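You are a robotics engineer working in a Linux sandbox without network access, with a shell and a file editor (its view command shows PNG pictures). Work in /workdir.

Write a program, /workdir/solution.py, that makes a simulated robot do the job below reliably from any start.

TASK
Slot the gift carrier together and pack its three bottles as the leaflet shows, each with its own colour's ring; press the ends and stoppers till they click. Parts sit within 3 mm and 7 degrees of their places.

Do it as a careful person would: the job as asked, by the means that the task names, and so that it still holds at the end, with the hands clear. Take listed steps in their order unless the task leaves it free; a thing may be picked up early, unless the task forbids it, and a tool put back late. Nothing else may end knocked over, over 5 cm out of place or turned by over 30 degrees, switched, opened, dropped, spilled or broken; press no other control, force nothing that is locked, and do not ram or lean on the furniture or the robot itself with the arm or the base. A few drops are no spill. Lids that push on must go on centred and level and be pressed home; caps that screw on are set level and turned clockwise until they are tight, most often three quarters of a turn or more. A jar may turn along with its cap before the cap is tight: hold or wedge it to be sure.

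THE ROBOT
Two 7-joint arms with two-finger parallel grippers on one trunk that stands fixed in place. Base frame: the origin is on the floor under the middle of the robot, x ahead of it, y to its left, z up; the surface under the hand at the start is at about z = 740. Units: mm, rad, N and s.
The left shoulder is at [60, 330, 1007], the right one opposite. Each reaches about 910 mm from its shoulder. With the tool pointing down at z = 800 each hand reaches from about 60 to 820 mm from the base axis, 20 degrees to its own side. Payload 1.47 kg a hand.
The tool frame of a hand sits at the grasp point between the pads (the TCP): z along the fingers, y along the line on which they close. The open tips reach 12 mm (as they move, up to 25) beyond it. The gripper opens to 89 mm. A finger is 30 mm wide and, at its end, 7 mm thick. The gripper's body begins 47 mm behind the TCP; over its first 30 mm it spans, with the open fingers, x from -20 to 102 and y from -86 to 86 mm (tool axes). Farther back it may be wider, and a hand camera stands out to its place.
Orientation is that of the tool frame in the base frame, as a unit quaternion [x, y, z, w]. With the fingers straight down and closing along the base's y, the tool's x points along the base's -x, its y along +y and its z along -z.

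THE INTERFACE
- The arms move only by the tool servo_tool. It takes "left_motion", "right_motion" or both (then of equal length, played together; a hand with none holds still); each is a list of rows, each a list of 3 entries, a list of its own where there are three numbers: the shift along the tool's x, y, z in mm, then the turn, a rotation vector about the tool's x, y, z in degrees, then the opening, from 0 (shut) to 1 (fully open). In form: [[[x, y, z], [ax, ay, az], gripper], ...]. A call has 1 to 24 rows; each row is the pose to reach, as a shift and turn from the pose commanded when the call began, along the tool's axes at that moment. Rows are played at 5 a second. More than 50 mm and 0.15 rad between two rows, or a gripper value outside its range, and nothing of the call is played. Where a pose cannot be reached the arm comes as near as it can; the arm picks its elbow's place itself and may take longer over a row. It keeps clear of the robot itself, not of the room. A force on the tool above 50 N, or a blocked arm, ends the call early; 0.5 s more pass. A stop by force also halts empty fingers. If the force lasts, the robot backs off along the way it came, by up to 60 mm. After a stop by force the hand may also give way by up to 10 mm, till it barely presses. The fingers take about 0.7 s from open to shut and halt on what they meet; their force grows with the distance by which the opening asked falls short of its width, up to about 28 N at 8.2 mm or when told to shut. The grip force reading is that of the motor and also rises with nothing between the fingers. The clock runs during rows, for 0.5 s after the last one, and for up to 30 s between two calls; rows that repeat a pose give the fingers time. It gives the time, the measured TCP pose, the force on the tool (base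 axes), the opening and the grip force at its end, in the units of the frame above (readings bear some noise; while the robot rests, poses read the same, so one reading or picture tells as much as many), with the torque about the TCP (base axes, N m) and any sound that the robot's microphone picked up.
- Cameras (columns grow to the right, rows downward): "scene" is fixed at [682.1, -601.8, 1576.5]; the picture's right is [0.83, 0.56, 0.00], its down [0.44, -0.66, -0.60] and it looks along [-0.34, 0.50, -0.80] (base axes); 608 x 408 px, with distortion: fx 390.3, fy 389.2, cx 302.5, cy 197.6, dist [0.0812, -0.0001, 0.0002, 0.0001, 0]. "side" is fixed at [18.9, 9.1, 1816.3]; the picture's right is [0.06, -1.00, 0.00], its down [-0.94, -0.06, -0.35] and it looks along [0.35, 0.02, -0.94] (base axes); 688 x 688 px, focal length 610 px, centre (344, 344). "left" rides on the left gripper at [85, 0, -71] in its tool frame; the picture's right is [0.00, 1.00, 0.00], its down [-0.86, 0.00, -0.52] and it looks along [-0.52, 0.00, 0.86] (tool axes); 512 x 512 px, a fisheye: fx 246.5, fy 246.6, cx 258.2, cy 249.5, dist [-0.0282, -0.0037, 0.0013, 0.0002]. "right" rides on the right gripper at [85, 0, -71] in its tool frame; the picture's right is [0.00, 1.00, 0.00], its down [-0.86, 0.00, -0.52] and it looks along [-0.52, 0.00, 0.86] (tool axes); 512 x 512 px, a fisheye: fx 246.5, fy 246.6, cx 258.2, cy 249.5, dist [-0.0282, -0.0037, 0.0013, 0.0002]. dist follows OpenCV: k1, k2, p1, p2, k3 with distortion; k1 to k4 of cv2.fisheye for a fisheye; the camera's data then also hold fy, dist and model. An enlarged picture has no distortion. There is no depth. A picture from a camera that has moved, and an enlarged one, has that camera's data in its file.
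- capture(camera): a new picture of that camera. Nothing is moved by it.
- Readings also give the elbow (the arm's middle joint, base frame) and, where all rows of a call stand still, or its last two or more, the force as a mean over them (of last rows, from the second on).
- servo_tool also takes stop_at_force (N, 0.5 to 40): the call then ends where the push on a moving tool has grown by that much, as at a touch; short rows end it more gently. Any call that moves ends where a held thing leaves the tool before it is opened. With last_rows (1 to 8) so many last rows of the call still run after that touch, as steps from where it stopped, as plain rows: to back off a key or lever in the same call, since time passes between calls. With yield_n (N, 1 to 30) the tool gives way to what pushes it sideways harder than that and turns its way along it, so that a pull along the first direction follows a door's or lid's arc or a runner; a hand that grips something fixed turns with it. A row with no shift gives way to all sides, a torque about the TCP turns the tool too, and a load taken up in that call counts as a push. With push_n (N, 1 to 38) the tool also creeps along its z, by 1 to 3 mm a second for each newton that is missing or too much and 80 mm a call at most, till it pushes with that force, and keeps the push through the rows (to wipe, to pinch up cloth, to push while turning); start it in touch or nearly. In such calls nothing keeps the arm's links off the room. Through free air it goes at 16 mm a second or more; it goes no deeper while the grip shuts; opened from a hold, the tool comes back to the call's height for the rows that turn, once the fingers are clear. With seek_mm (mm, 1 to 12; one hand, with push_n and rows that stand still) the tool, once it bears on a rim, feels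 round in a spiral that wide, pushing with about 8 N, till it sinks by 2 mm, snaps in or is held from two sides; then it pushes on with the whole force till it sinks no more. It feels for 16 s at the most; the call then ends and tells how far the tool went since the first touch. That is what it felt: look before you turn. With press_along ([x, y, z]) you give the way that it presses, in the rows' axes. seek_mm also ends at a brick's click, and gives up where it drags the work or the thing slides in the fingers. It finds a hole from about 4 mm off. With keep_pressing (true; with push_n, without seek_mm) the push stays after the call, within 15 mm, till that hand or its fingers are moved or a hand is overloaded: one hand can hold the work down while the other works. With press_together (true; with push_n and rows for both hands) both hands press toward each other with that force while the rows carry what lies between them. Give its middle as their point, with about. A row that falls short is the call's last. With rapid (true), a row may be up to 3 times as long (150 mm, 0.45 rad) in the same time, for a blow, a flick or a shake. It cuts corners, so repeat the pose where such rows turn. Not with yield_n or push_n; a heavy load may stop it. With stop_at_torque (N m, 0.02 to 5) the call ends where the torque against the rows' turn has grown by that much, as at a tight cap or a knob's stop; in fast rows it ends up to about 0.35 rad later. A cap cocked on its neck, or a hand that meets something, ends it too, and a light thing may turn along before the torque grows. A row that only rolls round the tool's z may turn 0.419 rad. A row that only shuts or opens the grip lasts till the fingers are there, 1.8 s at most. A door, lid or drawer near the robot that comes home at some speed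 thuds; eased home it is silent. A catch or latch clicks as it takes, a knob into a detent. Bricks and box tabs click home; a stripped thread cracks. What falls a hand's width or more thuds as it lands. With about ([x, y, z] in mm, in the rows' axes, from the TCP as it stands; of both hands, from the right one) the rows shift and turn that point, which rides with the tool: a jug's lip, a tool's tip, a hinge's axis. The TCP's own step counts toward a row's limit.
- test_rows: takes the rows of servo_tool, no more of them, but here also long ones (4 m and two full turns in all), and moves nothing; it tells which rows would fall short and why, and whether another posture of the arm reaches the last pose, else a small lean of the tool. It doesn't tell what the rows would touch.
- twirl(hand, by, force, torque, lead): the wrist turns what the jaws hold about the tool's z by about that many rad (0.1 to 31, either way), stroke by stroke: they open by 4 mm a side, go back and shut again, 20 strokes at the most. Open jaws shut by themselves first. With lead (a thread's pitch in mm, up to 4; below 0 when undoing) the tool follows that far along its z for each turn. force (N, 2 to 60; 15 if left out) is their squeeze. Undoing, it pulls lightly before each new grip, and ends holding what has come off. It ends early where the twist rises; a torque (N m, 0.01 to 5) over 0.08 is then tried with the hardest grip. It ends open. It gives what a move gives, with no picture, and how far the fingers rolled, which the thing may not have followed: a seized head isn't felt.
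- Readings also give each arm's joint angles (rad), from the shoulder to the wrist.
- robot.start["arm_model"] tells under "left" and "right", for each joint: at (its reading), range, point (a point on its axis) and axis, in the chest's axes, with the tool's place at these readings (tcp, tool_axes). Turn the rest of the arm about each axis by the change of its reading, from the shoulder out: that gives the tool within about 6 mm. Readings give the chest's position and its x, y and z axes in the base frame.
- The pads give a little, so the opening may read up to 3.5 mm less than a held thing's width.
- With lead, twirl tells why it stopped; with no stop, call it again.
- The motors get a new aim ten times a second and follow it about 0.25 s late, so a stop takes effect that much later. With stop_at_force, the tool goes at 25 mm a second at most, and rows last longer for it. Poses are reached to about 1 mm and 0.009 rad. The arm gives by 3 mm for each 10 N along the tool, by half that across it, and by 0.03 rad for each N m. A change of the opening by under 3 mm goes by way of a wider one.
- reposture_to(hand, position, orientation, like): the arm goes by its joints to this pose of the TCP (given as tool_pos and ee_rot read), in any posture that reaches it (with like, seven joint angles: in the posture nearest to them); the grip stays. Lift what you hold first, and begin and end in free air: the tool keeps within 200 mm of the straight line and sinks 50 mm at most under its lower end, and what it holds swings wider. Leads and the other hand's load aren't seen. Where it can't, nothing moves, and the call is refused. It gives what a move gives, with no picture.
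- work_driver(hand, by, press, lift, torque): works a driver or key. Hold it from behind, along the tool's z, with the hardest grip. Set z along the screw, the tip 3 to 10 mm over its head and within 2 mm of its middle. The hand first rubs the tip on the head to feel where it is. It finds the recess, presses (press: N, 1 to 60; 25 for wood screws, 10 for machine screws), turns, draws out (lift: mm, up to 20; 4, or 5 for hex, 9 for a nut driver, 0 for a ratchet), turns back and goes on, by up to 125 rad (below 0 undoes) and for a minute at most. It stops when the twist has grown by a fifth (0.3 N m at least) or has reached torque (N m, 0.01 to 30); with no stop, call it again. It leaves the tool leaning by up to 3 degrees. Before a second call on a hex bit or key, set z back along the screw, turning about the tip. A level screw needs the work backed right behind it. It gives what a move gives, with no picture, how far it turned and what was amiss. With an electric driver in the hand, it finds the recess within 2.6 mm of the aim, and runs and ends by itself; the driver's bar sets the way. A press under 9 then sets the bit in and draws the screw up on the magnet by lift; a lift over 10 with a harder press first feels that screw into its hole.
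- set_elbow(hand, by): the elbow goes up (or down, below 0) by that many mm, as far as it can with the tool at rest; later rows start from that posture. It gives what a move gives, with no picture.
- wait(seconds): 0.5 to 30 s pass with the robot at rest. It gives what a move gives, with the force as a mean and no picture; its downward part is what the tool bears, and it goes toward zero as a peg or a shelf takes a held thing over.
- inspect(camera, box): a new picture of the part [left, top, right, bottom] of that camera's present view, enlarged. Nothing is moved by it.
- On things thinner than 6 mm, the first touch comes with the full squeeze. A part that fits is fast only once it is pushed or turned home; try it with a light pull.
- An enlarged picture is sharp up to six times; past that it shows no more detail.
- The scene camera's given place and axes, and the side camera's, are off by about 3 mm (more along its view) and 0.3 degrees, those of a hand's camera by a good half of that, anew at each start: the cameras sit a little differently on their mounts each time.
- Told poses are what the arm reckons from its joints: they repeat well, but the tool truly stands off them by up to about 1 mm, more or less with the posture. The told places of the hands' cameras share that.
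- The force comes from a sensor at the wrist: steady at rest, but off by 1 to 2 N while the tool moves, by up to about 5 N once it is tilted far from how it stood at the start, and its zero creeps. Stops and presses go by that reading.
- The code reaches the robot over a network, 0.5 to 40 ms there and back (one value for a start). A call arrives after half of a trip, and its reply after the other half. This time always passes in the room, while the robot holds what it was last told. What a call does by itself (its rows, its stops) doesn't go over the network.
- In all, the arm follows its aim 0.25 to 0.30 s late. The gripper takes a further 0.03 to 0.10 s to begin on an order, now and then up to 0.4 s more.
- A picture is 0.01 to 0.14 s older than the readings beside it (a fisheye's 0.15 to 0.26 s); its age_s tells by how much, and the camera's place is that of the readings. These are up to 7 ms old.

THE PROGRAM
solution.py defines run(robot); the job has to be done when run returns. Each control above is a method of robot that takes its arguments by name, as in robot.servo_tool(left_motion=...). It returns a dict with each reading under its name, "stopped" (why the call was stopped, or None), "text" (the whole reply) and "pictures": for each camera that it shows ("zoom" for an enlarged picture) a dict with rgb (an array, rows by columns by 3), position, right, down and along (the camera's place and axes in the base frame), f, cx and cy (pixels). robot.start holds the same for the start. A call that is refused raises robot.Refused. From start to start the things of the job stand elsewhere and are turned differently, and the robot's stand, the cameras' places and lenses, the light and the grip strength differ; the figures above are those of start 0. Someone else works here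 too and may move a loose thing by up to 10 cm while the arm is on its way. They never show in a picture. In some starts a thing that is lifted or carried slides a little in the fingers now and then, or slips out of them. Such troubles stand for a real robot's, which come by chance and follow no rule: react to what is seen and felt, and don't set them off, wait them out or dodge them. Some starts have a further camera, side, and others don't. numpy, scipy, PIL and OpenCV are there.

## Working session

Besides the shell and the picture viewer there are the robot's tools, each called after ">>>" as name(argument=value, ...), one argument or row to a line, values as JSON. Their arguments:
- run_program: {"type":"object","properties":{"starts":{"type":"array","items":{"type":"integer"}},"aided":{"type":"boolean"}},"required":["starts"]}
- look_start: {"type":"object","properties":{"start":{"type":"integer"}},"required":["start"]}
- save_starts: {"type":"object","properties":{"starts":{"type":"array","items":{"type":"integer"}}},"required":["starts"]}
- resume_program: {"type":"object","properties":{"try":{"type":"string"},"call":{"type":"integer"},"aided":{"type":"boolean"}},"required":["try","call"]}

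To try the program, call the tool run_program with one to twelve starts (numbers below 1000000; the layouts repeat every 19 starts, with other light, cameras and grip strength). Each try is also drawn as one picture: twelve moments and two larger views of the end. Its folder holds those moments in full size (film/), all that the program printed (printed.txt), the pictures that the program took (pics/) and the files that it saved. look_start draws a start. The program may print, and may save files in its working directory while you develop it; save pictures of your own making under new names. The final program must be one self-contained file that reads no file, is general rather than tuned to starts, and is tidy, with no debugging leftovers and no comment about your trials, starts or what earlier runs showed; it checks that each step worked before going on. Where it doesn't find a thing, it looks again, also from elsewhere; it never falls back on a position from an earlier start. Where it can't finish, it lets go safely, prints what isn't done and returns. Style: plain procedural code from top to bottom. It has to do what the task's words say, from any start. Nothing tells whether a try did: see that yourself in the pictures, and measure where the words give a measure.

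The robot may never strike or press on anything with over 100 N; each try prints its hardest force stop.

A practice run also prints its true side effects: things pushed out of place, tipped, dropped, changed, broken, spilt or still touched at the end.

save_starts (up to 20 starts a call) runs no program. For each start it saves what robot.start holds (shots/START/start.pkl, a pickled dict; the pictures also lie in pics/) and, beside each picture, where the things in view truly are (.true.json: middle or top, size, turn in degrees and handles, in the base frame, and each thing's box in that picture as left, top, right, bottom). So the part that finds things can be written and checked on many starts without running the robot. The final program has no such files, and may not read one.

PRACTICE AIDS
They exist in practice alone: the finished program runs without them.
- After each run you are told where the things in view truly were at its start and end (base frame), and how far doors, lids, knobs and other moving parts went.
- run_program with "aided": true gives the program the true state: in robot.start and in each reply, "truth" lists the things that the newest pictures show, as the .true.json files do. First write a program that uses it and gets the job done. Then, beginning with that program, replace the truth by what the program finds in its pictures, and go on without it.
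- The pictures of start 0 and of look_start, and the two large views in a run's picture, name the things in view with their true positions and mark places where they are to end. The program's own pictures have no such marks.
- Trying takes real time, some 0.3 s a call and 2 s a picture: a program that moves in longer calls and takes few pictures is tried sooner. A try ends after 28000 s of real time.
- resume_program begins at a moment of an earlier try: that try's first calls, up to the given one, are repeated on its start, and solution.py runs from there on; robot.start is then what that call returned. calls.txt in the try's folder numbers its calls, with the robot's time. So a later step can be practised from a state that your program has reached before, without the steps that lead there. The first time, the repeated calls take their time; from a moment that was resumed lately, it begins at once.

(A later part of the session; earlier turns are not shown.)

>>> run_program(
  starts=[133,134,135,136,137,138,139,143,144,147,148,149],
)

```text
start 133: the program ran to its end; ended at 868 s after 486 calls; force stops 0; side effects: none; picture: runs/037_start133/film.png
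truly, at the start (base frame, mm): carrier floor middle [338.0, 82.0, 748.0], turned -81.0 degrees; carrier side middle [279.0, 368.0, 771.0], turned -92.0 degrees; carrier divider middle [477.0, 365.0, 772.0], turned -92.0 degrees; handle peg middle [528.0, 80.0, 757.0], turned 109.0 degrees; carrier side middle [324.0, 366.0, 771.0], turned -92.0 degrees; carrier divider middle [476.0, 320.0, 772.0], turned -92.0 degrees; handle peg middle [230.0, 145.0, 757.0], turned 160.0 degrees; handle bar middle [365.0, 64.0, 762.0], turned 56.0 degrees; red gift bottle middle [383.0, -297.0, 821.0], turned -130.0 degrees; red neck ring middle [381.0, -430.0, 746.0], turned -171.0 degrees; yellow gift bottle middle [480.0, -315.0, 821.0], turned -90.0 degrees; yellow neck ring middle [385.0, -155.0, 752.0], turned -90.0 degrees; blue gift bottle middle [480.0, -155.0, 821.0], turned -90.0 degrees; blue neck ring middle [601.0, -311.0, 746.0], turned 39.0 degrees; carrier end middle [480.0, 461.0, 853.0], turned -92.0 degrees; carrier end middle [479.0, 413.0, 853.0], turned -92.0 degrees
truly, at the end (base frame, mm): carrier floor middle [338.0, 84.0, 748.0], turned -81.0 degrees; carrier side middle [368.0, 89.0, 789.0], turned -81.0 degrees; carrier divider middle [333.0, 114.0, 800.0], turned -81.0 degrees; handle peg middle [321.0, 189.0, 943.0], turned -151.0 degrees; carrier side middle [307.0, 79.0, 789.0], turned -81.0 degrees; carrier divider middle [343.0, 54.0, 800.0], turned -81.0 degrees; handle peg middle [355.0, -21.0, 943.0], turned -112.0 degrees; handle bar middle [338.0, 84.0, 938.0], turned -81.0 degrees; red gift bottle middle [329.0, 145.0, 831.0], turned -109.0 degrees; red neck ring middle [328.0, 144.0, 870.0], turned -65.0 degrees; yellow gift bottle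 middle [338.0, 85.0, 831.0], turned -6.0 degrees; yellow neck ring middle [337.0, 83.0, 870.0], turned -111.0 degrees; blue gift bottle middle [348.0, 24.0, 831.0], turned -116.0 degrees; blue neck ring middle [348.0, 23.0, 870.0], turned 141.0 degrees; carrier end middle [353.0, -9.0, 852.0], turned -81.0 degrees; carrier end middle [323.0, 177.0, 852.0], turned -81.0 degrees

start 134: the program ran to its end; ended at 846 s after 469 calls; force stops 0; side effects: none; picture: runs/037_start134/film.png
truly, at the start (base frame, mm): carrier floor middle [548.0, 107.0, 748.0], turned -86.0 degrees; carrier side middle [427.0, 395.0, 771.0], turned -90.0 degrees; carrier divider middle [625.0, 399.0, 772.0], turned -90.0 degrees; handle peg middle [381.0, 391.0, 757.0], turned -132.0 degrees; carrier side middle [472.0, 395.0, 771.0], turned -90.0 degrees; carrier divider middle [625.0, 353.0, 772.0], turned -90.0 degrees; handle peg middle [747.0, 342.0, 757.0], turned 79.0 degrees; handle bar middle [504.0, 174.0, 762.0], turned -18.0 degrees; red gift bottle middle [669.0, 0.0, 815.0], turned -24.0 degrees; red neck ring middle [528.0, -182.0, 752.0], turned -149.0 degrees; yellow gift bottle middle [624.0, -233.0, 821.0], turned 68.0 degrees; yellow neck ring middle [507.0, -84.0, 752.0], turned -179.0 degrees; blue gift bottle middle [613.0, -114.0, 821.0], turned -180.0 degrees; blue neck ring middle [597.0, -386.0, 746.0], turned -40.0 degrees; carrier end middle [625.0, 495.0, 853.0], turned -90.0 degrees; carrier end middle [625.0, 447.0, 853.0], turned -90.0 degrees
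truly, at the end (base frame, mm): carrier floor middle [548.0, 108.0, 748.0], turned -87.0 degrees; carrier side middle [579.0, 110.0, 789.0], turned 93.0 degrees; carrier divider middle [550.0, 77.0, 800.0], turned -87.0 degrees; handle peg middle [541.0, 214.0, 943.0], turned -58.0 degrees; carrier side middle [517.0, 106.0, 789.0], turned 93.0 degrees; carrier divider middle [547.0, 139.0, 800.0], turned -87.0 degrees; handle peg middle [553.0, 1.0, 943.0], turned -6.0 degrees; handle bar middle [548.0, 107.0, 938.0], turned 93.0 degrees; red gift bottle middle [546.0, 170.0, 831.0], turned 115.0 degrees; red neck ring middle [545.0, 169.0, 870.0], turned -25.0 degrees; yellow gift bottle middle [548.0, 108.0, 831.0], turned 131.0 degrees; yellow neck ring middle [548.0, 107.0, 870.0], turned -24.0 degrees; blue gift bottle middle [553.0, 46.0, 831.0], turned 139.0 degrees; blue neck ring middle [553.0, 46.0, 870.0], turned -10.0 degrees; carrier end middle [553.0, 14.0, 852.0], turned -87.0 degrees; carrier end middle [543.0, 203.0, 852.0], turned -87.0 degrees

start 135: the program ran to its end; ended at 794 s after 445 calls; force stops 0; side effects: none; picture: runs/037_start135/film.png
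truly, at the start (base frame, mm): carrier floor middle [530.0, 31.0, 748.0], turned -89.0 degrees; carrier side middle [427.0, 295.0, 771.0], turned -90.0 degrees; carrier divider middle [625.0, 299.0, 772.0], turned -90.0 degrees; handle peg middle [363.0, 325.0, 757.0], turned 59.0 degrees; carrier side middle [472.0, 295.0, 771.0], turned -90.0 degrees; carrier divider middle [625.0, 253.0, 772.0], turned -90.0 degrees; handle peg middle [374.0, 236.0, 757.0], turned -75.0 degrees; handle bar middle [431.0, 19.0, 746.0], turned 78.0 degrees; red gift bottle middle [757.0, -314.0, 815.0], turned -55.0 degrees; red neck ring middle [493.0, -376.0, 752.0], turned 29.0 degrees; yellow gift bottle middle [625.0, -286.0, 821.0], turned -32.0 degrees; yellow neck ring middle [646.0, -376.0, 752.0], turned -131.0 degrees; blue gift bottle middle [639.0, 49.0, 815.0], turned 71.0 degrees; blue neck ring middle [619.0, -200.0, 752.0], turned -80.0 degrees; carrier end middle [625.0, 395.0, 853.0], turned -90.0 degrees; carrier end middle [625.0, 347.0, 853.0], turned -90.0 degrees
truly, at the end (base frame, mm): carrier floor middle [531.0, 30.0, 748.0], turned -88.0 degrees; carrier side middle [562.0, 32.0, 789.0], turned 92.0 degrees; carrier divider middle [530.0, 62.0, 800.0], turned 92.0 degrees; handle peg middle [534.0, -76.0, 943.0], turned -26.0 degrees; carrier side middle [500.0, 30.0, 789.0], turned -88.0 degrees; carrier divider middle [533.0, -1.0, 800.0], turned -88.0 degrees; handle peg middle [527.0, 137.0, 943.0], turned 15.0 degrees; handle bar middle [531.0, 31.0, 938.0], turned 92.0 degrees; red gift bottle middle [530.0, 93.0, 831.0], turned 37.0 degrees; red neck ring middle [530.0, 91.0, 870.0], turned -179.0 degrees; yellow gift bottle middle [532.0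, 32.0, 831.0], turned 45.0 degrees; yellow neck ring middle [531.0, 31.0, 870.0], turned -82.0 degrees; blue gift bottle middle [533.0, -32.0, 831.0], turned 12.0 degrees; blue neck ring middle [534.0, -32.0, 870.0], turned -75.0 degrees; carrier end middle [534.0, -64.0, 852.0], turned -88.0 degrees; carrier end middle [528.0, 125.0, 852.0], turned -88.0 degrees

start 136: the program ran to its end; ended at 908 s after 485 calls; force stops 0; side effects: none; picture: runs/037_start136/film.png
truly, at the start (base frame, mm): carrier floor middle [590.0, 76.0, 748.0], turned -92.0 degrees; carrier side middle [480.0, 369.0, 771.0], turned -92.0 degrees; carrier divider middle [678.0, 368.0, 772.0], turned -92.0 degrees; handle peg middle [484.0, 164.0, 757.0], turned -7.0 degrees; carrier side middle [525.0, 368.0, 771.0], turned -92.0 degrees; carrier divider middle [677.0, 322.0, 772.0], turned -92.0 degrees; handle peg middle [869.0, 332.0, 757.0], turned -171.0 degrees; handle bar middle [575.0, 164.0, 762.0], turned -100.0 degrees; red gift bottle middle [808.0, -212.0, 815.0], turned 94.0 degrees; red neck ring middle [500.0, -278.0, 752.0], turned -53.0 degrees; yellow gift bottle middle [706.0, 4.0, 815.0], turned -21.0 degrees; yellow neck ring middle [725.0, 168.0, 746.0], turned 27.0 degrees; blue gift bottle middle [696.0, 82.0, 815.0], turned -89.0 degrees; blue neck ring middle [595.0, -209.0, 752.0], turned -84.0 degrees; carrier end middle [680.0, 464.0, 853.0], turned -92.0 degrees; carrier end middle [679.0, 416.0, 853.0], turned -92.0 degrees
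truly, at the end (base frame, mm): carrier floor middle [590.0, 75.0, 748.0], turned -91.0 degrees; carrier side middle [621.0, 74.0, 789.0], turned 89.0 degrees; carrier divider middle [590.0, 44.0, 800.0], turned -91.0 degrees; handle peg middle [592.0, 181.0, 943.0], turned 26.0 degrees; carrier side middle [559.0, 76.0, 789.0], turned 89.0 degrees; carrier divider middle [591.0, 106.0, 800.0], turned -91.0 degrees; handle peg middle [587.0, -32.0, 943.0], turned 149.0 degrees; handle bar middle [590.0, 75.0, 938.0], turned -91.0 degrees; red gift bottle middle [592.0, 138.0, 831.0], turned 168.0 degrees; red neck ring middle [591.0, 136.0, 870.0], turned -53.0 degrees; yellow gift bottle middle [591.0, 74.0, 831.0], turned -67.0 degrees; yellow neck ring middle [591.0, 76.0, 870.0], turned -134.0 degrees; blue gift bottle middle [590.0, 12.0, 831.0], turned -151.0 degrees; blue neck ring middle [590.0, 11.0, 870.0], turned -13.0 degrees; carrier end middle [588.0, -20.0, 852.0], turned -91.0 degrees; carrier end middle [592.0, 169.0, 852.0], turned -91.0 degrees

start 137: the program ran to its end; ended at 771 s after 436 calls; force stops 0; side effects: none; picture: runs/037_start137/film.png
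truly, at the start (base frame, mm): carrier floor middle [438.0, 67.0, 748.0], turned -91.0 degrees; carrier side middle [327.0, 345.0, 771.0], turned -90.0 degrees; carrier divider middle [525.0, 349.0, 772.0], turned -90.0 degrees; handle peg middle [273.0, 451.0, 757.0], turned 22.0 degrees; carrier side middle [372.0, 345.0, 771.0], turned -90.0 degrees; carrier divider middle [525.0, 303.0, 772.0], turned -90.0 degrees; handle peg middle [338.0, 152.0, 757.0], turned -95.0 degrees; handle bar middle [372.0, 191.0, 746.0], turned -179.0 degrees; red gift bottle middle [323.0, 79.0, 815.0], turned -57.0 degrees; red neck ring middle [303.0, -2.0, 746.0], turned 8.0 degrees; yellow gift bottle middle [513.0, -221.0, 821.0], turned 164.0 degrees; yellow neck ring middle [340.0, -434.0, 746.0], turned -27.0 degrees; blue gift bottle middle [412.0, -210.0, 821.0], turned 179.0 degrees; blue neck ring middle [581.0, -45.0, 746.0], turned 105.0 degrees; carrier end middle [525.0, 445.0, 853.0], turned -90.0 degrees; carrier end middle [525.0, 397.0, 853.0], turned -90.0 degrees
truly, at the end (base frame, mm): carrier floor middle [438.0, 66.0, 748.0], turned -91.0 degrees; carrier side middle [469.0, 65.0, 789.0], turned 89.0 degrees; carrier divider middle [439.0, 96.0, 800.0], turned -91.0 degrees; handle peg middle [437.0, -41.0, 943.0], turned -100.0 degrees; carrier side middle [407.0, 66.0, 789.0], turned 89.0 degrees; carrier divider middle [438.0, 34.0, 800.0], turned -91.0 degrees; handle peg middle [439.0, 172.0, 943.0], turned -59.0 degrees; handle bar middle [438.0, 65.0, 938.0], turned -91.0 degrees; red gift bottle middle [438.0, 127.0, 831.0], turned -102.0 degrees; red neck ring middle [439.0, 127.0, 870.0], turned -40.0 degrees; yellow gift bottle middle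 [438.0, 66.0, 831.0], turned -137.0 degrees; yellow neck ring middle [439.0, 65.0, 870.0], turned 71.0 degrees; blue gift bottle middle [437.0, 4.0, 831.0], turned 179.0 degrees; blue neck ring middle [438.0, 4.0, 870.0], turned 74.0 degrees; carrier end middle [437.0, -29.0, 852.0], turned -91.0 degrees; carrier end middle [439.0, 160.0, 852.0], turned -91.0 degrees

start 138: the program ran to its end; ended at 922 s after 486 calls; force stops 0; side effects: none; picture: runs/037_start138/film.png
truly, at the start (base frame, mm): carrier floor middle [492.0, 0.0, 748.0], turned 117.0 degrees; carrier side middle [427.0, 295.0, 771.0], turned -90.0 degrees; carrier divider middle [625.0, 299.0, 772.0], turned -90.0 degrees; handle peg middle [368.0, 184.0, 757.0], turned 3.0 degrees; carrier side middle [472.0, 295.0, 771.0], turned -90.0 degrees; carrier divider middle [625.0, 253.0, 772.0], turned -90.0 degrees; handle peg middle [620.0, 13.0, 757.0], turned 136.0 degrees; handle bar middle [527.0, 295.0, 762.0], turned -90.0 degrees; red gift bottle middle [617.0, -280.0, 821.0], turned -89.0 degrees; red neck ring middle [489.0, -369.0, 752.0], turned 144.0 degrees; yellow gift bottle middle [618.0, -360.0, 821.0], turned -89.0 degrees; yellow neck ring middle [648.0, -93.0, 746.0], turned 129.0 degrees; blue gift bottle middle [504.0, -205.0, 821.0], turned -45.0 degrees; blue neck ring middle [752.0, -242.0, 746.0], turned -58.0 degrees; carrier end middle [625.0, 395.0, 853.0], turned -90.0 degrees; carrier end middle [625.0, 347.0, 853.0], turned -90.0 degrees
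truly, at the end (base frame, mm): carrier floor middle [493.0, -2.0, 748.0], turned 117.0 degrees; carrier side middle [465.0, -16.0, 789.0], turned -63.0 degrees; carrier divider middle [479.0, 26.0, 800.0], turned -63.0 degrees; handle peg middle [444.0, 92.0, 943.0], turned 90.0 degrees; carrier side middle [521.0, 12.0, 789.0], turned 117.0 degrees; carrier divider middle [507.0, -29.0, 800.0], turned -63.0 degrees; handle peg middle [541.0, -98.0, 943.0], turned 59.0 degrees; handle bar middle [493.0, -3.0, 938.0], turned -63.0 degrees; red gift bottle middle [465.0, 54.0, 831.0], turned 28.0 degrees; red neck ring middle [465.0, 53.0, 870.0], turned -39.0 degrees; yellow gift bottle middle [493.0, -1.0, 831.0], turned -3.0 degrees; yellow neck ring middle [493.0, -2.0, 870.0], turned -82.0 degrees; blue gift bottle middle [522.0, -57.0, 831.0], turned -168.0 degrees; blue neck ring middle [521.0, -57.0, 870.0], turned -138.0 degrees; carrier end middle [535.0, -86.0, 852.0], turned -63.0 degrees; carrier end middle [450.0, 82.0, 852.0], turned -63.0 degrees

start 139: the program ran to its end; ended at 903 s after 482 calls; force stops 0; side effects: none; picture: runs/037_start139/film.png
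truly, at the start (base frame, mm): carrier floor middle [595.0, -95.0, 748.0], turned -90.0 degrees; carrier side middle [477.0, 195.0, 771.0], turned -90.0 degrees; carrier divider middle [675.0, 199.0, 772.0], turned -90.0 degrees; handle peg middle [717.0, -129.0, 757.0], turned -73.0 degrees; carrier side middle [522.0, 195.0, 771.0], turned -90.0 degrees; carrier divider middle [675.0, 153.0, 772.0], turned -90.0 degrees; handle peg middle [440.0, -83.0, 757.0], turned 124.0 degrees; handle bar middle [516.0, -52.0, 746.0], turned 73.0 degrees; red gift bottle middle [571.0, -328.0, 821.0], turned -98.0 degrees; red neck ring middle [559.0, -564.0, 746.0], turned 75.0 degrees; yellow gift bottle middle [680.0, -465.0, 821.0], turned -90.0 degrees; yellow neck ring middle [706.0, -213.0, 746.0], turned 150.0 degrees; blue gift bottle middle [680.0, -305.0, 821.0], turned -90.0 degrees; blue neck ring middle [463.0, -203.0, 746.0], turned 62.0 degrees; carrier end middle [675.0, 295.0, 853.0], turned -90.0 degrees; carrier end middle [675.0, 247.0, 853.0], turned -90.0 degrees
truly, at the end (base frame, mm): carrier floor middle [595.0, -94.0, 748.0], turned -90.0 degrees; carrier side middle [626.0, -93.0, 789.0], turned -90.0 degrees; carrier divider middle [596.0, -62.0, 800.0], turned -90.0 degrees; handle peg middle [596.0, -200.0, 943.0], turned 168.0 degrees; carrier side middle [564.0, -93.0, 789.0], turned -90.0 degrees; carrier divider middle [596.0, -125.0, 800.0], turned -90.0 degrees; handle peg middle [594.0, 14.0, 943.0], turned -131.0 degrees; handle bar middle [595.0, -93.0, 938.0], turned -90.0 degrees; red gift bottle middle [595.0, -30.0, 831.0], turned -7.0 degrees; red neck ring middle [595.0, -30.0, 870.0], turned -120.0 degrees; yellow gift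 bottle middle [595.0, -92.0, 831.0], turned 0.0 degrees; yellow neck ring middle [596.0, -93.0, 870.0], turned -61.0 degrees; blue gift bottle middle [596.0, -155.0, 831.0], turned -180.0 degrees; blue neck ring middle [596.0, -155.0, 870.0], turned -104.0 degrees; carrier end middle [595.0, 1.0, 852.0], turned -90.0 degrees; carrier end middle [595.0, -188.0, 852.0], turned -90.0 degrees

start 143: the program ran to its end; ended at 795 s after 443 calls; force stops 0; side effects: none; picture: runs/037_start143/film.png
truly, at the start (base frame, mm): carrier floor middle [413.0, 69.0, 748.0], turned -177.0 degrees; carrier side middle [317.0, 341.0, 771.0], turned -89.0 degrees; carrier divider middle [515.0, 350.0, 772.0], turned -89.0 degrees; handle peg middle [646.0, 466.0, 757.0], turned -58.0 degrees; carrier side middle [362.0, 342.0, 771.0], turned -89.0 degrees; carrier divider middle [516.0, 304.0, 772.0], turned -89.0 degrees; handle peg middle [253.0, 350.0, 757.0], turned 28.0 degrees; handle bar middle [267.0, 71.0, 746.0], turned -92.0 degrees; red gift bottle middle [539.0, -227.0, 821.0], turned 73.0 degrees; red neck ring middle [445.0, -237.0, 752.0], turned -96.0 degrees; yellow gift bottle middle [530.0, -315.0, 821.0], turned -90.0 degrees; yellow neck ring middle [359.0, -52.0, 746.0], turned 73.0 degrees; blue gift bottle middle [520.0, -36.0, 815.0], turned 102.0 degrees; blue neck ring middle [331.0, -269.0, 752.0], turned -12.0 degrees; carrier end middle [513.0, 446.0, 853.0], turned -89.0 degrees; carrier end middle [514.0, 398.0, 853.0], turned -89.0 degrees
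truly, at the end (base frame, mm): carrier floor middle [413.0, 70.0, 748.0], turned -177.0 degrees; carrier side middle [415.0, 38.0, 789.0], turned -177.0 degrees; carrier divider middle [383.0, 68.0, 800.0], turned -177.0 degrees; handle peg middle [520.0, 74.0, 943.0], turned -68.0 degrees; carrier side middle [412.0, 100.0, 789.0], turned -177.0 degrees; carrier divider middle [445.0, 71.0, 800.0], turned -177.0 degrees; handle peg middle [308.0, 65.0, 943.0], turned -150.0 degrees; handle bar middle [414.0, 70.0, 938.0], turned 3.0 degrees; red gift bottle middle [476.0, 73.0, 831.0], turned 90.0 degrees; red neck ring middle [475.0, 73.0, 870.0], turned -155.0 degrees; yellow gift bottle middle [414.0, 70.0, 831.0], turned -72.0 degrees; yellow neck ring middle [415.0, 69.0, 870.0], turned -59.0 degrees; blue gift bottle middle [352.0, 66.0, 831.0], turned -31.0 degrees; blue neck ring middle [353.0, 67.0, 870.0], turned -54.0 degrees; carrier end middle [319.0, 65.0, 852.0], turned -178.0 degrees; carrier end middle [508.0, 74.0, 852.0], turned -177.0 degrees

start 144: the program ran to its end; ended at 794 s after 440 calls; force stops 0; side effects: none; picture: runs/037_start144/film.png
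truly, at the start (base frame, mm): carrier floor middle [444.0, 64.0, 748.0], turned -90.0 degrees; carrier side middle [322.0, 348.0, 771.0], turned -92.0 degrees; carrier divider middle [520.0, 345.0, 772.0], turned -92.0 degrees; handle peg middle [707.0, 307.0, 757.0], turned 105.0 degrees; carrier side middle [367.0, 347.0, 771.0], turned -92.0 degrees; carrier divider middle [518.0, 299.0, 772.0], turned -92.0 degrees; handle peg middle [307.0, 60.0, 757.0], turned 31.0 degrees; handle bar middle [422.0, 344.0, 762.0], turned -92.0 degrees; red gift bottle middle [451.0, -152.0, 821.0], turned 58.0 degrees; red neck ring middle [433.0, -449.0, 746.0], turned 68.0 degrees; yellow gift bottle middle [530.0, -315.0, 821.0], turned -90.0 degrees; yellow neck ring middle [572.0, 109.0, 746.0], turned -116.0 degrees; blue gift bottle middle [319.0, -32.0, 815.0], turned -166.0 degrees; blue neck ring middle [341.0, -434.0, 746.0], turned 93.0 degrees; carrier end middle [523.0, 441.0, 853.0], turned -92.0 degrees; carrier end middle [522.0, 393.0, 853.0], turned -92.0 degrees
truly, at the end (base frame, mm): carrier floor middle [444.0, 63.0, 748.0], turned -90.0 degrees; carrier side middle [475.0, 63.0, 789.0], turned 90.0 degrees; carrier divider middle [444.0, 94.0, 800.0], turned -90.0 degrees; handle peg middle [443.0, -43.0, 943.0], turned -64.0 degrees; carrier side middle [413.0, 64.0, 789.0], turned 90.0 degrees; carrier divider middle [444.0, 33.0, 800.0], turned -90.0 degrees; handle peg middle [444.0, 171.0, 943.0], turned 169.0 degrees; handle bar middle [444.0, 64.0, 938.0], turned 90.0 degrees; red gift bottle middle [444.0, 125.0, 831.0], turned 163.0 degrees; red neck ring middle [445.0, 125.0, 870.0], turned 111.0 degrees; yellow gift bottle middle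 [445.0, 64.0, 831.0], turned -15.0 degrees; yellow neck ring middle [445.0, 64.0, 870.0], turned 164.0 degrees; blue gift bottle middle [445.0, 1.0, 831.0], turned -166.0 degrees; blue neck ring middle [446.0, 0.0, 870.0], turned -137.0 degrees; carrier end middle [444.0, -31.0, 852.0], turned -90.0 degrees; carrier end middle [444.0, 158.0, 852.0], turned -90.0 degrees

start 147: the program ran to its end; ended at 777 s after 436 calls; force stops 0; side effects: none; picture: runs/037_start147/film.png
truly, at the start (base frame, mm): carrier floor middle [533.0, 41.0, 748.0], turned 6.0 degrees; carrier side middle [414.0, 260.0, 771.0], turned -87.0 degrees; carrier divider middle [612.0, 274.0, 772.0], turned -87.0 degrees; handle peg middle [808.0, 203.0, 757.0], turned 16.0 degrees; carrier side middle [459.0, 262.0, 771.0], turned -87.0 degrees; carrier divider middle [614.0, 228.0, 772.0], turned -87.0 degrees; handle peg middle [443.0, -62.0, 757.0], turned -29.0 degrees; handle bar middle [514.0, 265.0, 762.0], turned -87.0 degrees; red gift bottle middle [630.0, -335.0, 821.0], turned -90.0 degrees; red neck ring middle [497.0, -513.0, 746.0], turned -134.0 degrees; yellow gift bottle middle [536.0, -103.0, 815.0], turned -43.0 degrees; yellow neck ring middle [412.0, -140.0, 746.0], turned -86.0 degrees; blue gift bottle middle [599.0, -254.0, 821.0], turned -32.0 degrees; blue neck ring middle [383.0, -65.0, 746.0], turned -150.0 degrees; carrier end middle [607.0, 370.0, 853.0], turned -87.0 degrees; carrier end middle [610.0, 322.0, 853.0], turned -87.0 degrees
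truly, at the end (base frame, mm): carrier floor middle [534.0, 41.0, 748.0], turned 6.0 degrees; carrier side middle [538.0, 11.0, 789.0], turned 6.0 degrees; carrier divider middle [566.0, 45.0, 800.0], turned -174.0 degrees; handle peg middle [428.0, 30.0, 943.0], turned -103.0 degrees; carrier side middle [531.0, 72.0, 789.0], turned 6.0 degrees; carrier divider middle [504.0, 38.0, 800.0], turned -174.0 degrees; handle peg middle [640.0, 52.0, 943.0], turned -79.0 degrees; handle bar middle [534.0, 41.0, 938.0], turned 6.0 degrees; red gift bottle middle [596.0, 48.0, 831.0], turned -84.0 degrees; red neck ring middle [597.0, 48.0, 870.0], turned -53.0 degrees; yellow gift bottle middle [535.0, 41.0, 831.0], turned -52.0 degrees; yellow neck ring middle [536.0, 41.0, 870.0], turned 160.0 degrees; blue gift bottle middle [472.0, 36.0, 831.0], turned 138.0 degrees; blue neck ring middle [471.0, 35.0, 870.0], turned -160.0 degrees; carrier end middle [628.0, 51.0, 852.0], turned -174.0 degrees; carrier end middle [440.0, 32.0, 852.0], turned -174.0 degrees
Not seen in its place: blue ring

start 148: the program ran to its end; ended at 778 s after 441 calls; force stops 0; side effects: none; picture: runs/037_start148/film.png
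truly, at the start (base frame, mm): carrier floor middle [389.0, 138.0, 748.0], turned -176.0 degrees; carrier side middle [296.0, 363.0, 771.0], turned -89.0 degrees; carrier divider middle [494.0, 370.0, 772.0], turned -89.0 degrees; handle peg middle [467.0, -28.0, 757.0], turned -95.0 degrees; carrier side middle [341.0, 364.0, 771.0], turned -89.0 degrees; carrier divider middle [495.0, 324.0, 772.0], turned -89.0 degrees; handle peg middle [362.0, 34.0, 757.0], turned -155.0 degrees; handle bar middle [396.0, 365.0, 762.0], turned -89.0 degrees; red gift bottle middle [530.0, -185.0, 821.0], turned -90.0 degrees; red neck ring middle [472.0, 20.0, 746.0], turned 92.0 degrees; yellow gift bottle middle [530.0, -265.0, 821.0], turned -90.0 degrees; yellow neck ring middle [343.0, -140.0, 752.0], turned -117.0 degrees; blue gift bottle middle [286.0, 1.0, 815.0], turned -126.0 degrees; blue neck ring middle [580.0, -360.0, 746.0], turned -102.0 degrees; carrier end middle [493.0, 466.0, 853.0], turned -89.0 degrees; carrier end middle [493.0, 418.0, 853.0], turned -89.0 degrees
truly, at the end (base frame, mm): carrier floor middle [388.0, 138.0, 748.0], turned -177.0 degrees; carrier side middle [390.0, 108.0, 789.0], turned 3.0 degrees; carrier divider middle [420.0, 141.0, 800.0], turned -177.0 degrees; handle peg middle [282.0, 132.0, 943.0], turned 166.0 degrees; carrier side middle [387.0, 170.0, 789.0], turned -177.0 degrees; carrier divider middle [358.0, 137.0, 800.0], turned -177.0 degrees; handle peg middle [494.0, 144.0, 943.0], turned -78.0 degrees; handle bar middle [388.0, 138.0, 938.0], turned -177.0 degrees; red gift bottle middle [451.0, 142.0, 831.0], turned -72.0 degrees; red neck ring middle [450.0, 142.0, 870.0], turned 36.0 degrees; yellow gift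 bottle middle [389.0, 139.0, 831.0], turned -87.0 degrees; yellow neck ring middle [388.0, 138.0, 870.0], turned -157.0 degrees; blue gift bottle middle [326.0, 135.0, 831.0], turned 163.0 degrees; blue neck ring middle [328.0, 135.0, 870.0], turned 168.0 degrees; carrier end middle [294.0, 133.0, 852.0], turned -177.0 degrees; carrier end middle [483.0, 144.0, 852.0], turned -177.0 degrees

start 149: the program ran to its end; ended at 769 s after 426 calls; force stops 0; side effects: none; picture: runs/037_start149/film.png
truly, at the start (base frame, mm): carrier floor middle [420.0, 53.0, 748.0], turned 92.0 degrees; carrier side middle [374.0, 333.0, 771.0], turned -89.0 degrees; carrier divider middle [572.0, 339.0, 772.0], turned -89.0 degrees; handle peg middle [614.0, 487.0, 757.0], turned 48.0 degrees; carrier side middle [419.0, 333.0, 771.0], turned -89.0 degrees; carrier divider middle [573.0, 293.0, 772.0], turned -89.0 degrees; handle peg middle [351.0, 318.0, 763.0], turned 168.0 degrees; handle bar middle [501.0, 207.0, 757.0], turned -92.0 degrees; red gift bottle middle [580.0, -235.0, 821.0], turned -90.0 degrees; red neck ring middle [478.0, -390.0, 746.0], turned 79.0 degrees; yellow gift bottle middle [558.0, -315.0, 821.0], turned -123.0 degrees; yellow neck ring middle [455.0, -186.0, 752.0], turned -122.0 degrees; blue gift bottle middle [711.0, -260.0, 815.0], turned 146.0 degrees; blue neck ring middle [596.0, -62.0, 746.0], turned -178.0 degrees; carrier end middle [571.0, 435.0, 853.0], turned -89.0 degrees; carrier end middle [572.0, 387.0, 853.0], turned -89.0 degrees
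truly, at the end (base frame, mm): carrier floor middle [421.0, 52.0, 748.0], turned 93.0 degrees; carrier side middle [452.0, 53.0, 789.0], turned -87.0 degrees; carrier divider middle [420.0, 83.0, 800.0], turned -87.0 degrees; handle peg middle [425.0, -55.0, 943.0], turned 12.0 degrees; carrier side middle [390.0, 50.0, 789.0], turned -87.0 degrees; carrier divider middle [423.0, 20.0, 800.0], turned -87.0 degrees; handle peg middle [416.0, 158.0, 943.0], turned -126.0 degrees; handle bar middle [421.0, 52.0, 938.0], turned -88.0 degrees; red gift bottle middle [418.0, 113.0, 831.0], turned -12.0 degrees; red neck ring middle [419.0, 113.0, 870.0], turned -103.0 degrees; yellow gift bottle middle [422.0, 53.0, 831.0], turned -45.0 degrees; yellow neck ring middle [422.0, 52.0, 870.0], turned -30.0 degrees; blue gift bottle middle [423.0, -11.0, 831.0], turned 58.0 degrees; blue neck ring middle [422.0, -10.0, 870.0], turned -175.0 degrees; carrier end middle [425.0, -43.0, 852.0], turned -87.0 degrees; carrier end middle [417.0, 146.0, 852.0], turned -87.0 degrees
```

View /workdir/runs/037_start147/film.png

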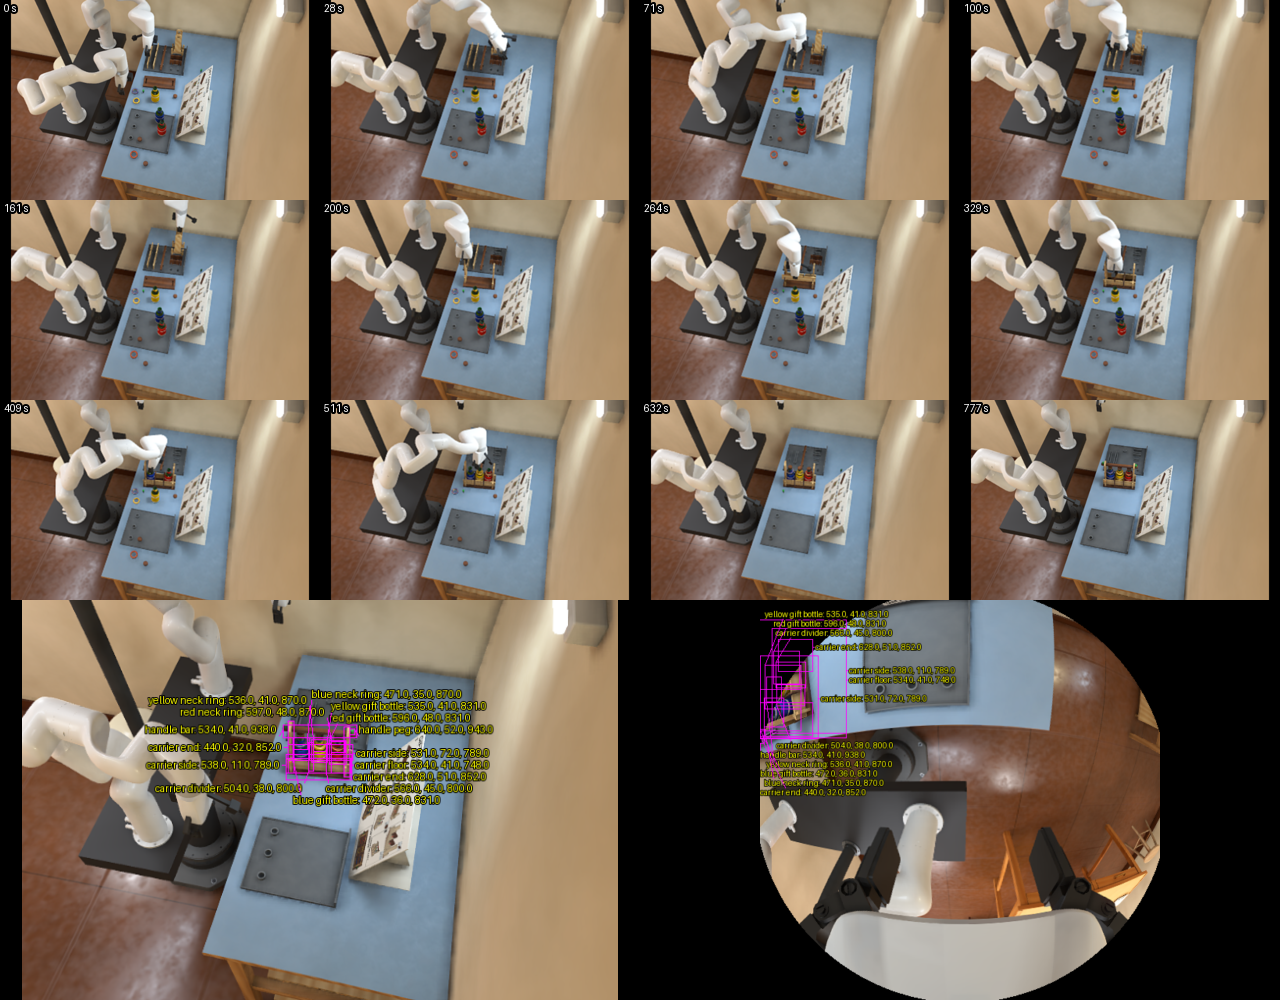

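```bash
cd /workdir && for s in 133 134 135 136 137 138 139 143 144 147 148 149; do echo "== $s"; cat runs/037_start$s/printed.txt | head -5; done; ls runs/037_start147 runs/037_start147/film; ls runs/037_start147/pics | tail -12; tail -20 runs/037_start147/calls.txt | cut -c1-200; cat src/g_job.py
```

```text
== 133
== 134
== 135
== 136
== 137
== 138
== 139
== 143
== 144
== 147
Not seen in its place: blue ring
== 148
== 149
runs/037_start147:
calls.txt
film
film.png
pics
printed.txt
solution.py

runs/037_start147/film:
00_0s.png
01_28s.png
02_71s.png
03_100s.png
04_161s.png
05_200s.png
06_264s.png
07_329s.png
08_409s.png
09_511s.png
10_632s.png
11_777s.png
451_zoom.json
451_zoom.png
457_zoom.json
457_zoom.png
460_zoom.json
460_zoom.png
473_zoom.json
473_zoom.png
476_zoom.json
476_zoom.png
479_zoom.json
479_zoom.png
417 743.2 s servo_tool
418 744.2 s servo_tool
419 745.1 s servo_tool
420 746.1 s servo_tool
421 747.5 s servo_tool
422 748.3 s servo_tool
423 749.3 s servo_tool
424 750.9 s servo_tool
425 751.9 s servo_tool
426 753.4 s servo_tool
427 754.6 s servo_tool
428 756.0 s servo_tool
429 756.0 s inspect
430 761.1 s servo_tool
431 762.5 s set_elbow
432 762.5 s inspect
433 765.4 s servo_tool
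434 769.4 s servo_tool
435 769.4 s inspect
436 777.5 s servo_tool
# ---------------------------------------------------------------- making room

def put_down(cell, hand, seat):
    """Sets the held thing down at the seat, by touch, and looks whether it stays there; True if it is let go."""
    thing = cell["held"][hand]
    if not fly(cell, hand, shift(z=35) @ seat @ thing["grip"]):
        return False
    sight_held(cell, hand, look(cell, hand, outline_of(thing)))
    tip, axes = inverse(thing["grip"])[:3, 3], (turn(z=yaw_of(seat))[:3, :3] * [1, 1, -1]).T
    fall = max(0.0, height_over_tips(thing, cell["aim"][hand], thing["width"]) - np.ptp(outline_of(thing)[:, 2]))
    if not feel_in(cell, hand, shift(z=11 + fall) @ seat @ thing["grip"], tip, axes, (2.0, 0.6, 4.0, 2.8), 8):
        return False
    height = thing["pose"][2, 3] - seat[2, 3] - fall
    move(cell, hand, shift(z=-height - 3) @ cell["aim"][hand], stride=1.0, stop_at_force=2.5)
    let_go(cell, hand, "loose")
    thing["pose"] = shift(*(thing["pose"] - seat)[:2, 3]) @ seat
    if not sight_thing(cell, thing, [look(cell, hand, outline_of(thing))], 2.0):
        find_again(cell, thing)
    return True


def free_hand(cell, hand, guesses=()):
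    """Sets what the hand holds down where it was, or on a free spot; looks for it if it has slipped out."""
    thing = cell["held"][hand]
    if still_held(cell, hand):
        maps, fingers = room_maps(cell), hand_points(thing["width"] + 7)
        seats = free_spots(cell, thing, of_kind(cell["things"], "floor"))
        seats.insert(3 * (thing["kind"] == "bar"), thing["rested"])
        seats = [seat for seat in seats
                 if station_cost(maps, hand, shift(z=4) @ seat @ thing["grip"], fingers) < np.inf]
        for seat in seats[:4]:
            if still_held(cell, hand) and put_down(cell, hand, seat):
                return
    if not still_held(cell, hand):
        cell["held"][hand] = None
        move(cell, hand, shift(z=40) @ cell["aim"][hand], stride=8.0, stop_at_force=10)
        find_again(cell, thing, [thing["rested"], *guesses])


def set_aside(cell, thing, later=None, floors=()):
    """Moves a thing to a free spot, from which it can go to its place in the later world if one is given."""
    for spot in free_spots(cell, thing, list(floors) + of_kind(cell["things"], "floor")):
        plan = plan_move(cell, thing, {"pose": spot, "gate": 35 * spot[2, :3], "drops": [0.0]})
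        if plan and later:
            moved = dict(thing, pose=spot)
            others = [other for other in later[0]["things"] if other.get("real", other) is not thing]
            plan = plan_move(dict(later[0], things=others + [moved]), moved, later[1]) and plan
        if plan:
            log('ASIDE', thing["kind"], at(thing), spot[:3, 3], brief(plan))  #dev
            return pick(cell, thing, plan) and put_down(cell, plan["hand"], plan["seat"])
    return False


def free_ways(cell, thing, things, lengths):
    """Ways along the thing's axes on which it could slide among the things."""
    maps = room_maps(dict(cell, things=things), [thing])
    for length, angle in product(lengths, range(0, 360, 90)):
        way = turn(z=yaw_of(thing["pose"]) + angle)[:3, 0] * length
        if all(room_on_ground(cell, maps, thing["kind"], shift(*way * part) @ thing["pose"]) >= 0
               for part in spaced(0.15, 1, 6 / length)):
            yield way


def plan_push(cell, thing, way):
    """The hand that best pushes a flat thing along the way, its opening, and its pose behind the thing; or None."""
    maps, forward = room_maps(cell, [thing]), thing["pose"][:3, :3].T @ unit(way) * [1, 1, 0]
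    behind = -forward * (np.abs(forward) @ SHAPES[thing["kind"]]["solids"][0, 3:6] + 23)
    opening, options = 50.0 * (thing["kind"] == "floor"), []
    for hand, heading, tilt in product(HANDS, (0, 180), (0, 14)):
        tool = tool_over(behind + (4 + tilt / 4) * UP, np.degrees(np.arctan2(forward[1], forward[0])) + heading, tilt)
        tool = tool @ shift(z=-finger_reach(opening))
        costs = [station_cost(maps, hand, shift(*way * part) @ thing["pose"] @ tool, hand_points(opening))
                 for part in (0, 0.3, 0.7, 1.1)]
        options.append((max(costs) + TILTS[tilt], (hand, opening, tool)))
    cost, plan = min(options, key=lambda option: option[0])
    return plan if cost < np.inf else None


def push(cell, thing, way):
    """Pushes a flat thing along the table with the edges of the fingers; True if it is found after that."""
    hand, cell["opening"][hand], tool = plan_push(cell, thing, way)
    log('PUSH', thing["kind"], at(thing), way, hand)  #dev
    if not travel(cell, hand, shift(z=90) @ thing["pose"] @ tool):
        return False
    if sighted(cell, [thing], [look(cell, hand, outline_of(thing))], (2.5, 2.5, 1, 0.1, 0.1, 1.5)):
        start, high = thing["pose"] @ tool, shift(z=90)
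        if move(cell, hand, shift(z=25) @ start, start, stride=8.0, stop_at_force=5):
            move(cell, hand, shift(*way + 7 * unit(way)) @ start, stride=4.0, stop_at_force=16)
            thing["pose"] = shift(*(cell["aim"][hand] - start)[:3, 3] * [1, 1, 0] - 7 * unit(way)) @ thing["pose"]
        back = shift(*-5 * unit(way)) @ cell["aim"][hand]
        move(cell, hand, back, back, high @ back, stride=8.0, rest=2)
        if sighted(cell, [thing], [look(cell, hand, outline_of(thing))], (5, 5, 0.5, 0.1, 0.1, 4)):
            return True
    return find_carrier(cell) if thing["kind"] == "floor" else find_again(cell, thing)


def move_floor(cell):
    """Pushes the floor to where every part can be fitted, after clearing the way."""
    floor = of_kind(cell["things"], "floor")[0]
    fixed = [thing for thing in cell["things"] if thing["kind"] not in GRIPS]
    loose = [thing for thing in cell["things"] if thing["kind"] in GRIPS]
    options = []
    for way in free_ways(cell, floor, fixed, (30, 55, 90)):
        sweep = [dict(floor, pose=shift(*way * part) @ floor["pose"]) for part in (0.3, 0.65, 1)]
        blockers = [thing for thing in loose
                    if min(distance_to_carrier(stage, outline_of(thing)) for stage in sweep) < 12]
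        cost = np.linalg.norm(sweep[-1]["pose"][:2, 3] - [470, 20]) + 40 * len(blockers)
        options.append((cost, way, sweep, blockers))
    for _, way, sweep, blockers in sorted(options, key=lambda option: option[0])[:6]:
        rest = [thing for thing in cell["things"] if not any(thing is other for other in blockers + [floor])]
        snags = rehearse(dict(cell, things=rest + sweep[-1:]))
        if (plan_push(dict(cell, things=rest), floor, way)
                and all(can_place(world, thing["kind"], place) for world, thing, place in snags)):
            return set_aside(cell, blockers[0], floors=sweep) if blockers else push(cell, floor, way)
    return False


def make_room(cell):
    """Moves one thing that would be in the way later on, or out of reach by then; False if there is none."""
    floor = of_kind(cell["things"], "floor")[0]
    loose = sorted((thing for thing in cell["things"] if thing["kind"] in GRIPS and thing["state"] == "loose"),
                   key=lambda thing: distance_to_carrier(floor, outline_of(thing)))
    if loose and distance_to_carrier(floor, outline_of(loose[0])) < 1.5:
        set_aside(cell, loose[0])
        return True
    for world, thing, place in rehearse(cell):
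        log('SNAG', thing["kind"], at(thing))  #dev
        if not can_place(world, thing["kind"], place):
            for blocker in loose[:4]:
                rest = [other for other in world["things"] if other["real"] is not blocker or other["state"] == "set"]
                if can_place(dict(world, things=rest), thing["kind"], place):
                    set_aside(cell, blocker)
                    return True
            return len(built_parts(cell)) == 1 and move_floor(cell)
        elif not can_take(world, thing):
            thing = thing["real"]
            if can_take(cell, thing):
                set_aside(cell, thing, (world, place))
                return True
            for blocker in sorted(loose, key=lambda other: np.linalg.norm((other["pose"] - thing["pose"])[:2, 3]))[1:4]:
                if can_take(dict(cell, things=[other for other in cell["things"] if other is not blocker]), thing):
                    set_aside(cell, blocker)
                    return True
    return False


def make_handy(cell, thing, place):
    """Brings a thing that cannot go to its place in one grip to where it can."""
    plan = face_down(thing) and plan_turning(cell, thing)
    if plan:
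        log('TURN', at(thing), brief(plan), plan["swings"]["left"][0][2, 3])  #dev
        return turn_over(cell, thing, plan)
    if thing["kind"] == "bar" and not fallen(thing) and not can_take(cell, thing):
        rest = [other for other in cell["things"] if other is not thing]
        for way in free_ways(cell, thing, rest, (40, 60, 85, 115)):
            short = dict(thing, pose=shift(*way - 8 * unit(way)) @ thing["pose"])
            if plan_push(cell, thing, way) and can_take(dict(cell, things=rest), short):
                return push(cell, thing, way)
        return False
    return set_aside(cell, thing, (cell, place))


# ---------------------------------------------------------------- the job

def bring_and_fit(cell, hand, plan, seat, gate):
    """Takes the held part to the carrier, fits it and lets go; seat and gate are poses on the floor."""
    thing, floor = cell["held"][hand], of_kind(cell["things"], "floor")[0]
    anchor = anchor_for(cell, thing["kind"], seat)
    if thing["kind"] == "bar":
        return fit_bar(cell, hand, seat, np.sign((inverse(seat) @ gate)[0, 3]))
    done = (fly(cell, hand, floor["pose"] @ gate @ thing["grip"], descend=False)
            and sight_carrier(cell, look(cell, hand, outline_of(floor)), 2.5)
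            and move(cell, hand, floor["pose"] @ gate @ thing["grip"])
            and fit_part(cell, hand, anchor, inverse(anchor["seat"]) @ seat, plan["drop"]))
    if done:
        let_go(cell, hand, "set", floor["pose"][:3, :3] @ (gate - seat)[:3, 3] * [1, 1, 0])
        thing.update(seat=seat, pose=anchor["pose"] @ inverse(anchor["seat"]) @ seat)
    return done


def stays_in_seat(cell, hand, part):
    """Looks at a part that has been let go; where it seems not to be in its seat, looks again from two sides."""
    move(cell, hand, shift(z=40) @ cell["aim"][hand], rest=2)
    view = look(cell, hand, np.r_[outline_of(part), around(middle_of(part)[0], 60)])
    log('   CHECK', in_sight(cell, part, [view]))  #dev
    if sight_carrier(cell, view, 1.0) and seen_in_seat(cell, part, [view]):
        return True
    return seen_in_seat(cell, part, find_carrier(cell))


def try_step(cell, kind, colour, seat):
    """Fetches a part of that kind and colour and fits it at its seat on the floor; True once it is there."""
    plan, thing = plan_step(cell, kind, colour, seat)
    floor = of_kind(cell["things"], "floor")[0]
    if not plan or face_down(thing):
        make_handy(cell, thing, place_on_carrier(cell["things"], kind, seat))
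        return False
    log('STEP', colour, kind, seat[:2, 3], brief(plan), round(time.time() - T0))  #dev
    turned, gate = (inverse(floor["pose"]) @ plan[name] for name in ("seat", "gate"))
    hand, cell["clicked"] = plan["hand"], False
    cell["tried"].append(plan)
    if not pick(cell, thing, plan):
        return False
    if not bring_and_fit(cell, hand, plan, turned, gate):
        if cell["held"][hand]:
            free_hand(cell, hand, [floor["pose"] @ turned])
    elif cell["clicked"] or kind == "bar" or stays_in_seat(cell, hand, thing):
        return True
    else:
        find_again(cell, thing)
    if not any(cell["held"].values()):
        find_carrier(cell)
    for other in of_kind(cell["things"], kind, colour):
        offset = outline_of(other) - outline_of(dict(other, pose=floor["pose"] @ turned))
        if other["state"] == "loose" and kind not in CLICKING and np.abs(offset).max() < 2.5:
            other.update(state="set", seat=turned)
            return True
    return False


def build(cell):
    """Works through the steps; gives up on one that fails again and again, or whose part is nowhere."""
    failures = 0
    while cell["steps"] and failures < 8 and not any(cell["held"].values()):
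        kind, colour, seat = cell["steps"][0]
        if not any(thing["state"] == "loose" for thing in of_kind(cell["things"], kind, colour)):
            failures += 4
            search_table(cell, [], kind, lost=True)
        elif cell["rearranged"]:
            cell["rearranged"] = cell["clearings"] < 12 and make_room(cell)
            cell["clearings"] += cell["rearranged"]
        elif try_step(cell, kind, colour, seat):
            failures, cell["tried"], cell["steps"] = 0, [], cell["steps"][1:]
        else:
            failures += 1
        for hand in HANDS:
            if cell["held"][hand]:
                free_hand(cell, hand)


def faults_of_carrier(cell):
    """Looks the carrier over from two sides; gives the parts that are in sight but not in their places."""
    views = find_carrier(cell)
    return [part for part in built_parts(cell)[1:] if not views or not seen_in_seat(cell, part, views)]


def leave(cell):
    """Lowers whatever is still in a hand where it came from, lets go, and takes the hands away."""
    for hand in HANDS:
        thing = cell["held"][hand]
        if thing:
            fly(cell, hand, shift(*(thing["rested"] - thing["pose"])[:2, 3]) @ cell["aim"][hand], descend=False)
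            fall = outline_of(thing)[:, 2].min() - TABLE
            move(cell, hand, shift(z=-fall) @ cell["aim"][hand], stride=5.0, stop_at_force=3)
            let_go(cell, hand, "loose")
        park(cell, hand)


def run(robot):
    cell = new_cell(robot)
    try:
        survey(cell)
        for floor in of_kind(cell["things"], "floor"):
            floor["pose"] = floor["pose"] @ turn(z=180 * (floor["pose"][1, 0] < 0))
            build(cell)
        for part in [] if cell["steps"] else faults_of_carrier(cell):
            print("Not seen in its place:", name_of(part))
    except (robot.Refused, ValueError, IndexError) as trouble:
        print("Cannot go on:", trouble)
        import traceback; log('EXC', traceback.format_exc())  #dev
    if cell["steps"]:
        print("Not done:", ", ".join(name_of({"kind": kind, "colour": colour}) for kind, colour, _ in cell["steps"]))
    leave(cell)
    log('END', time.time() - T0)  #dev
```

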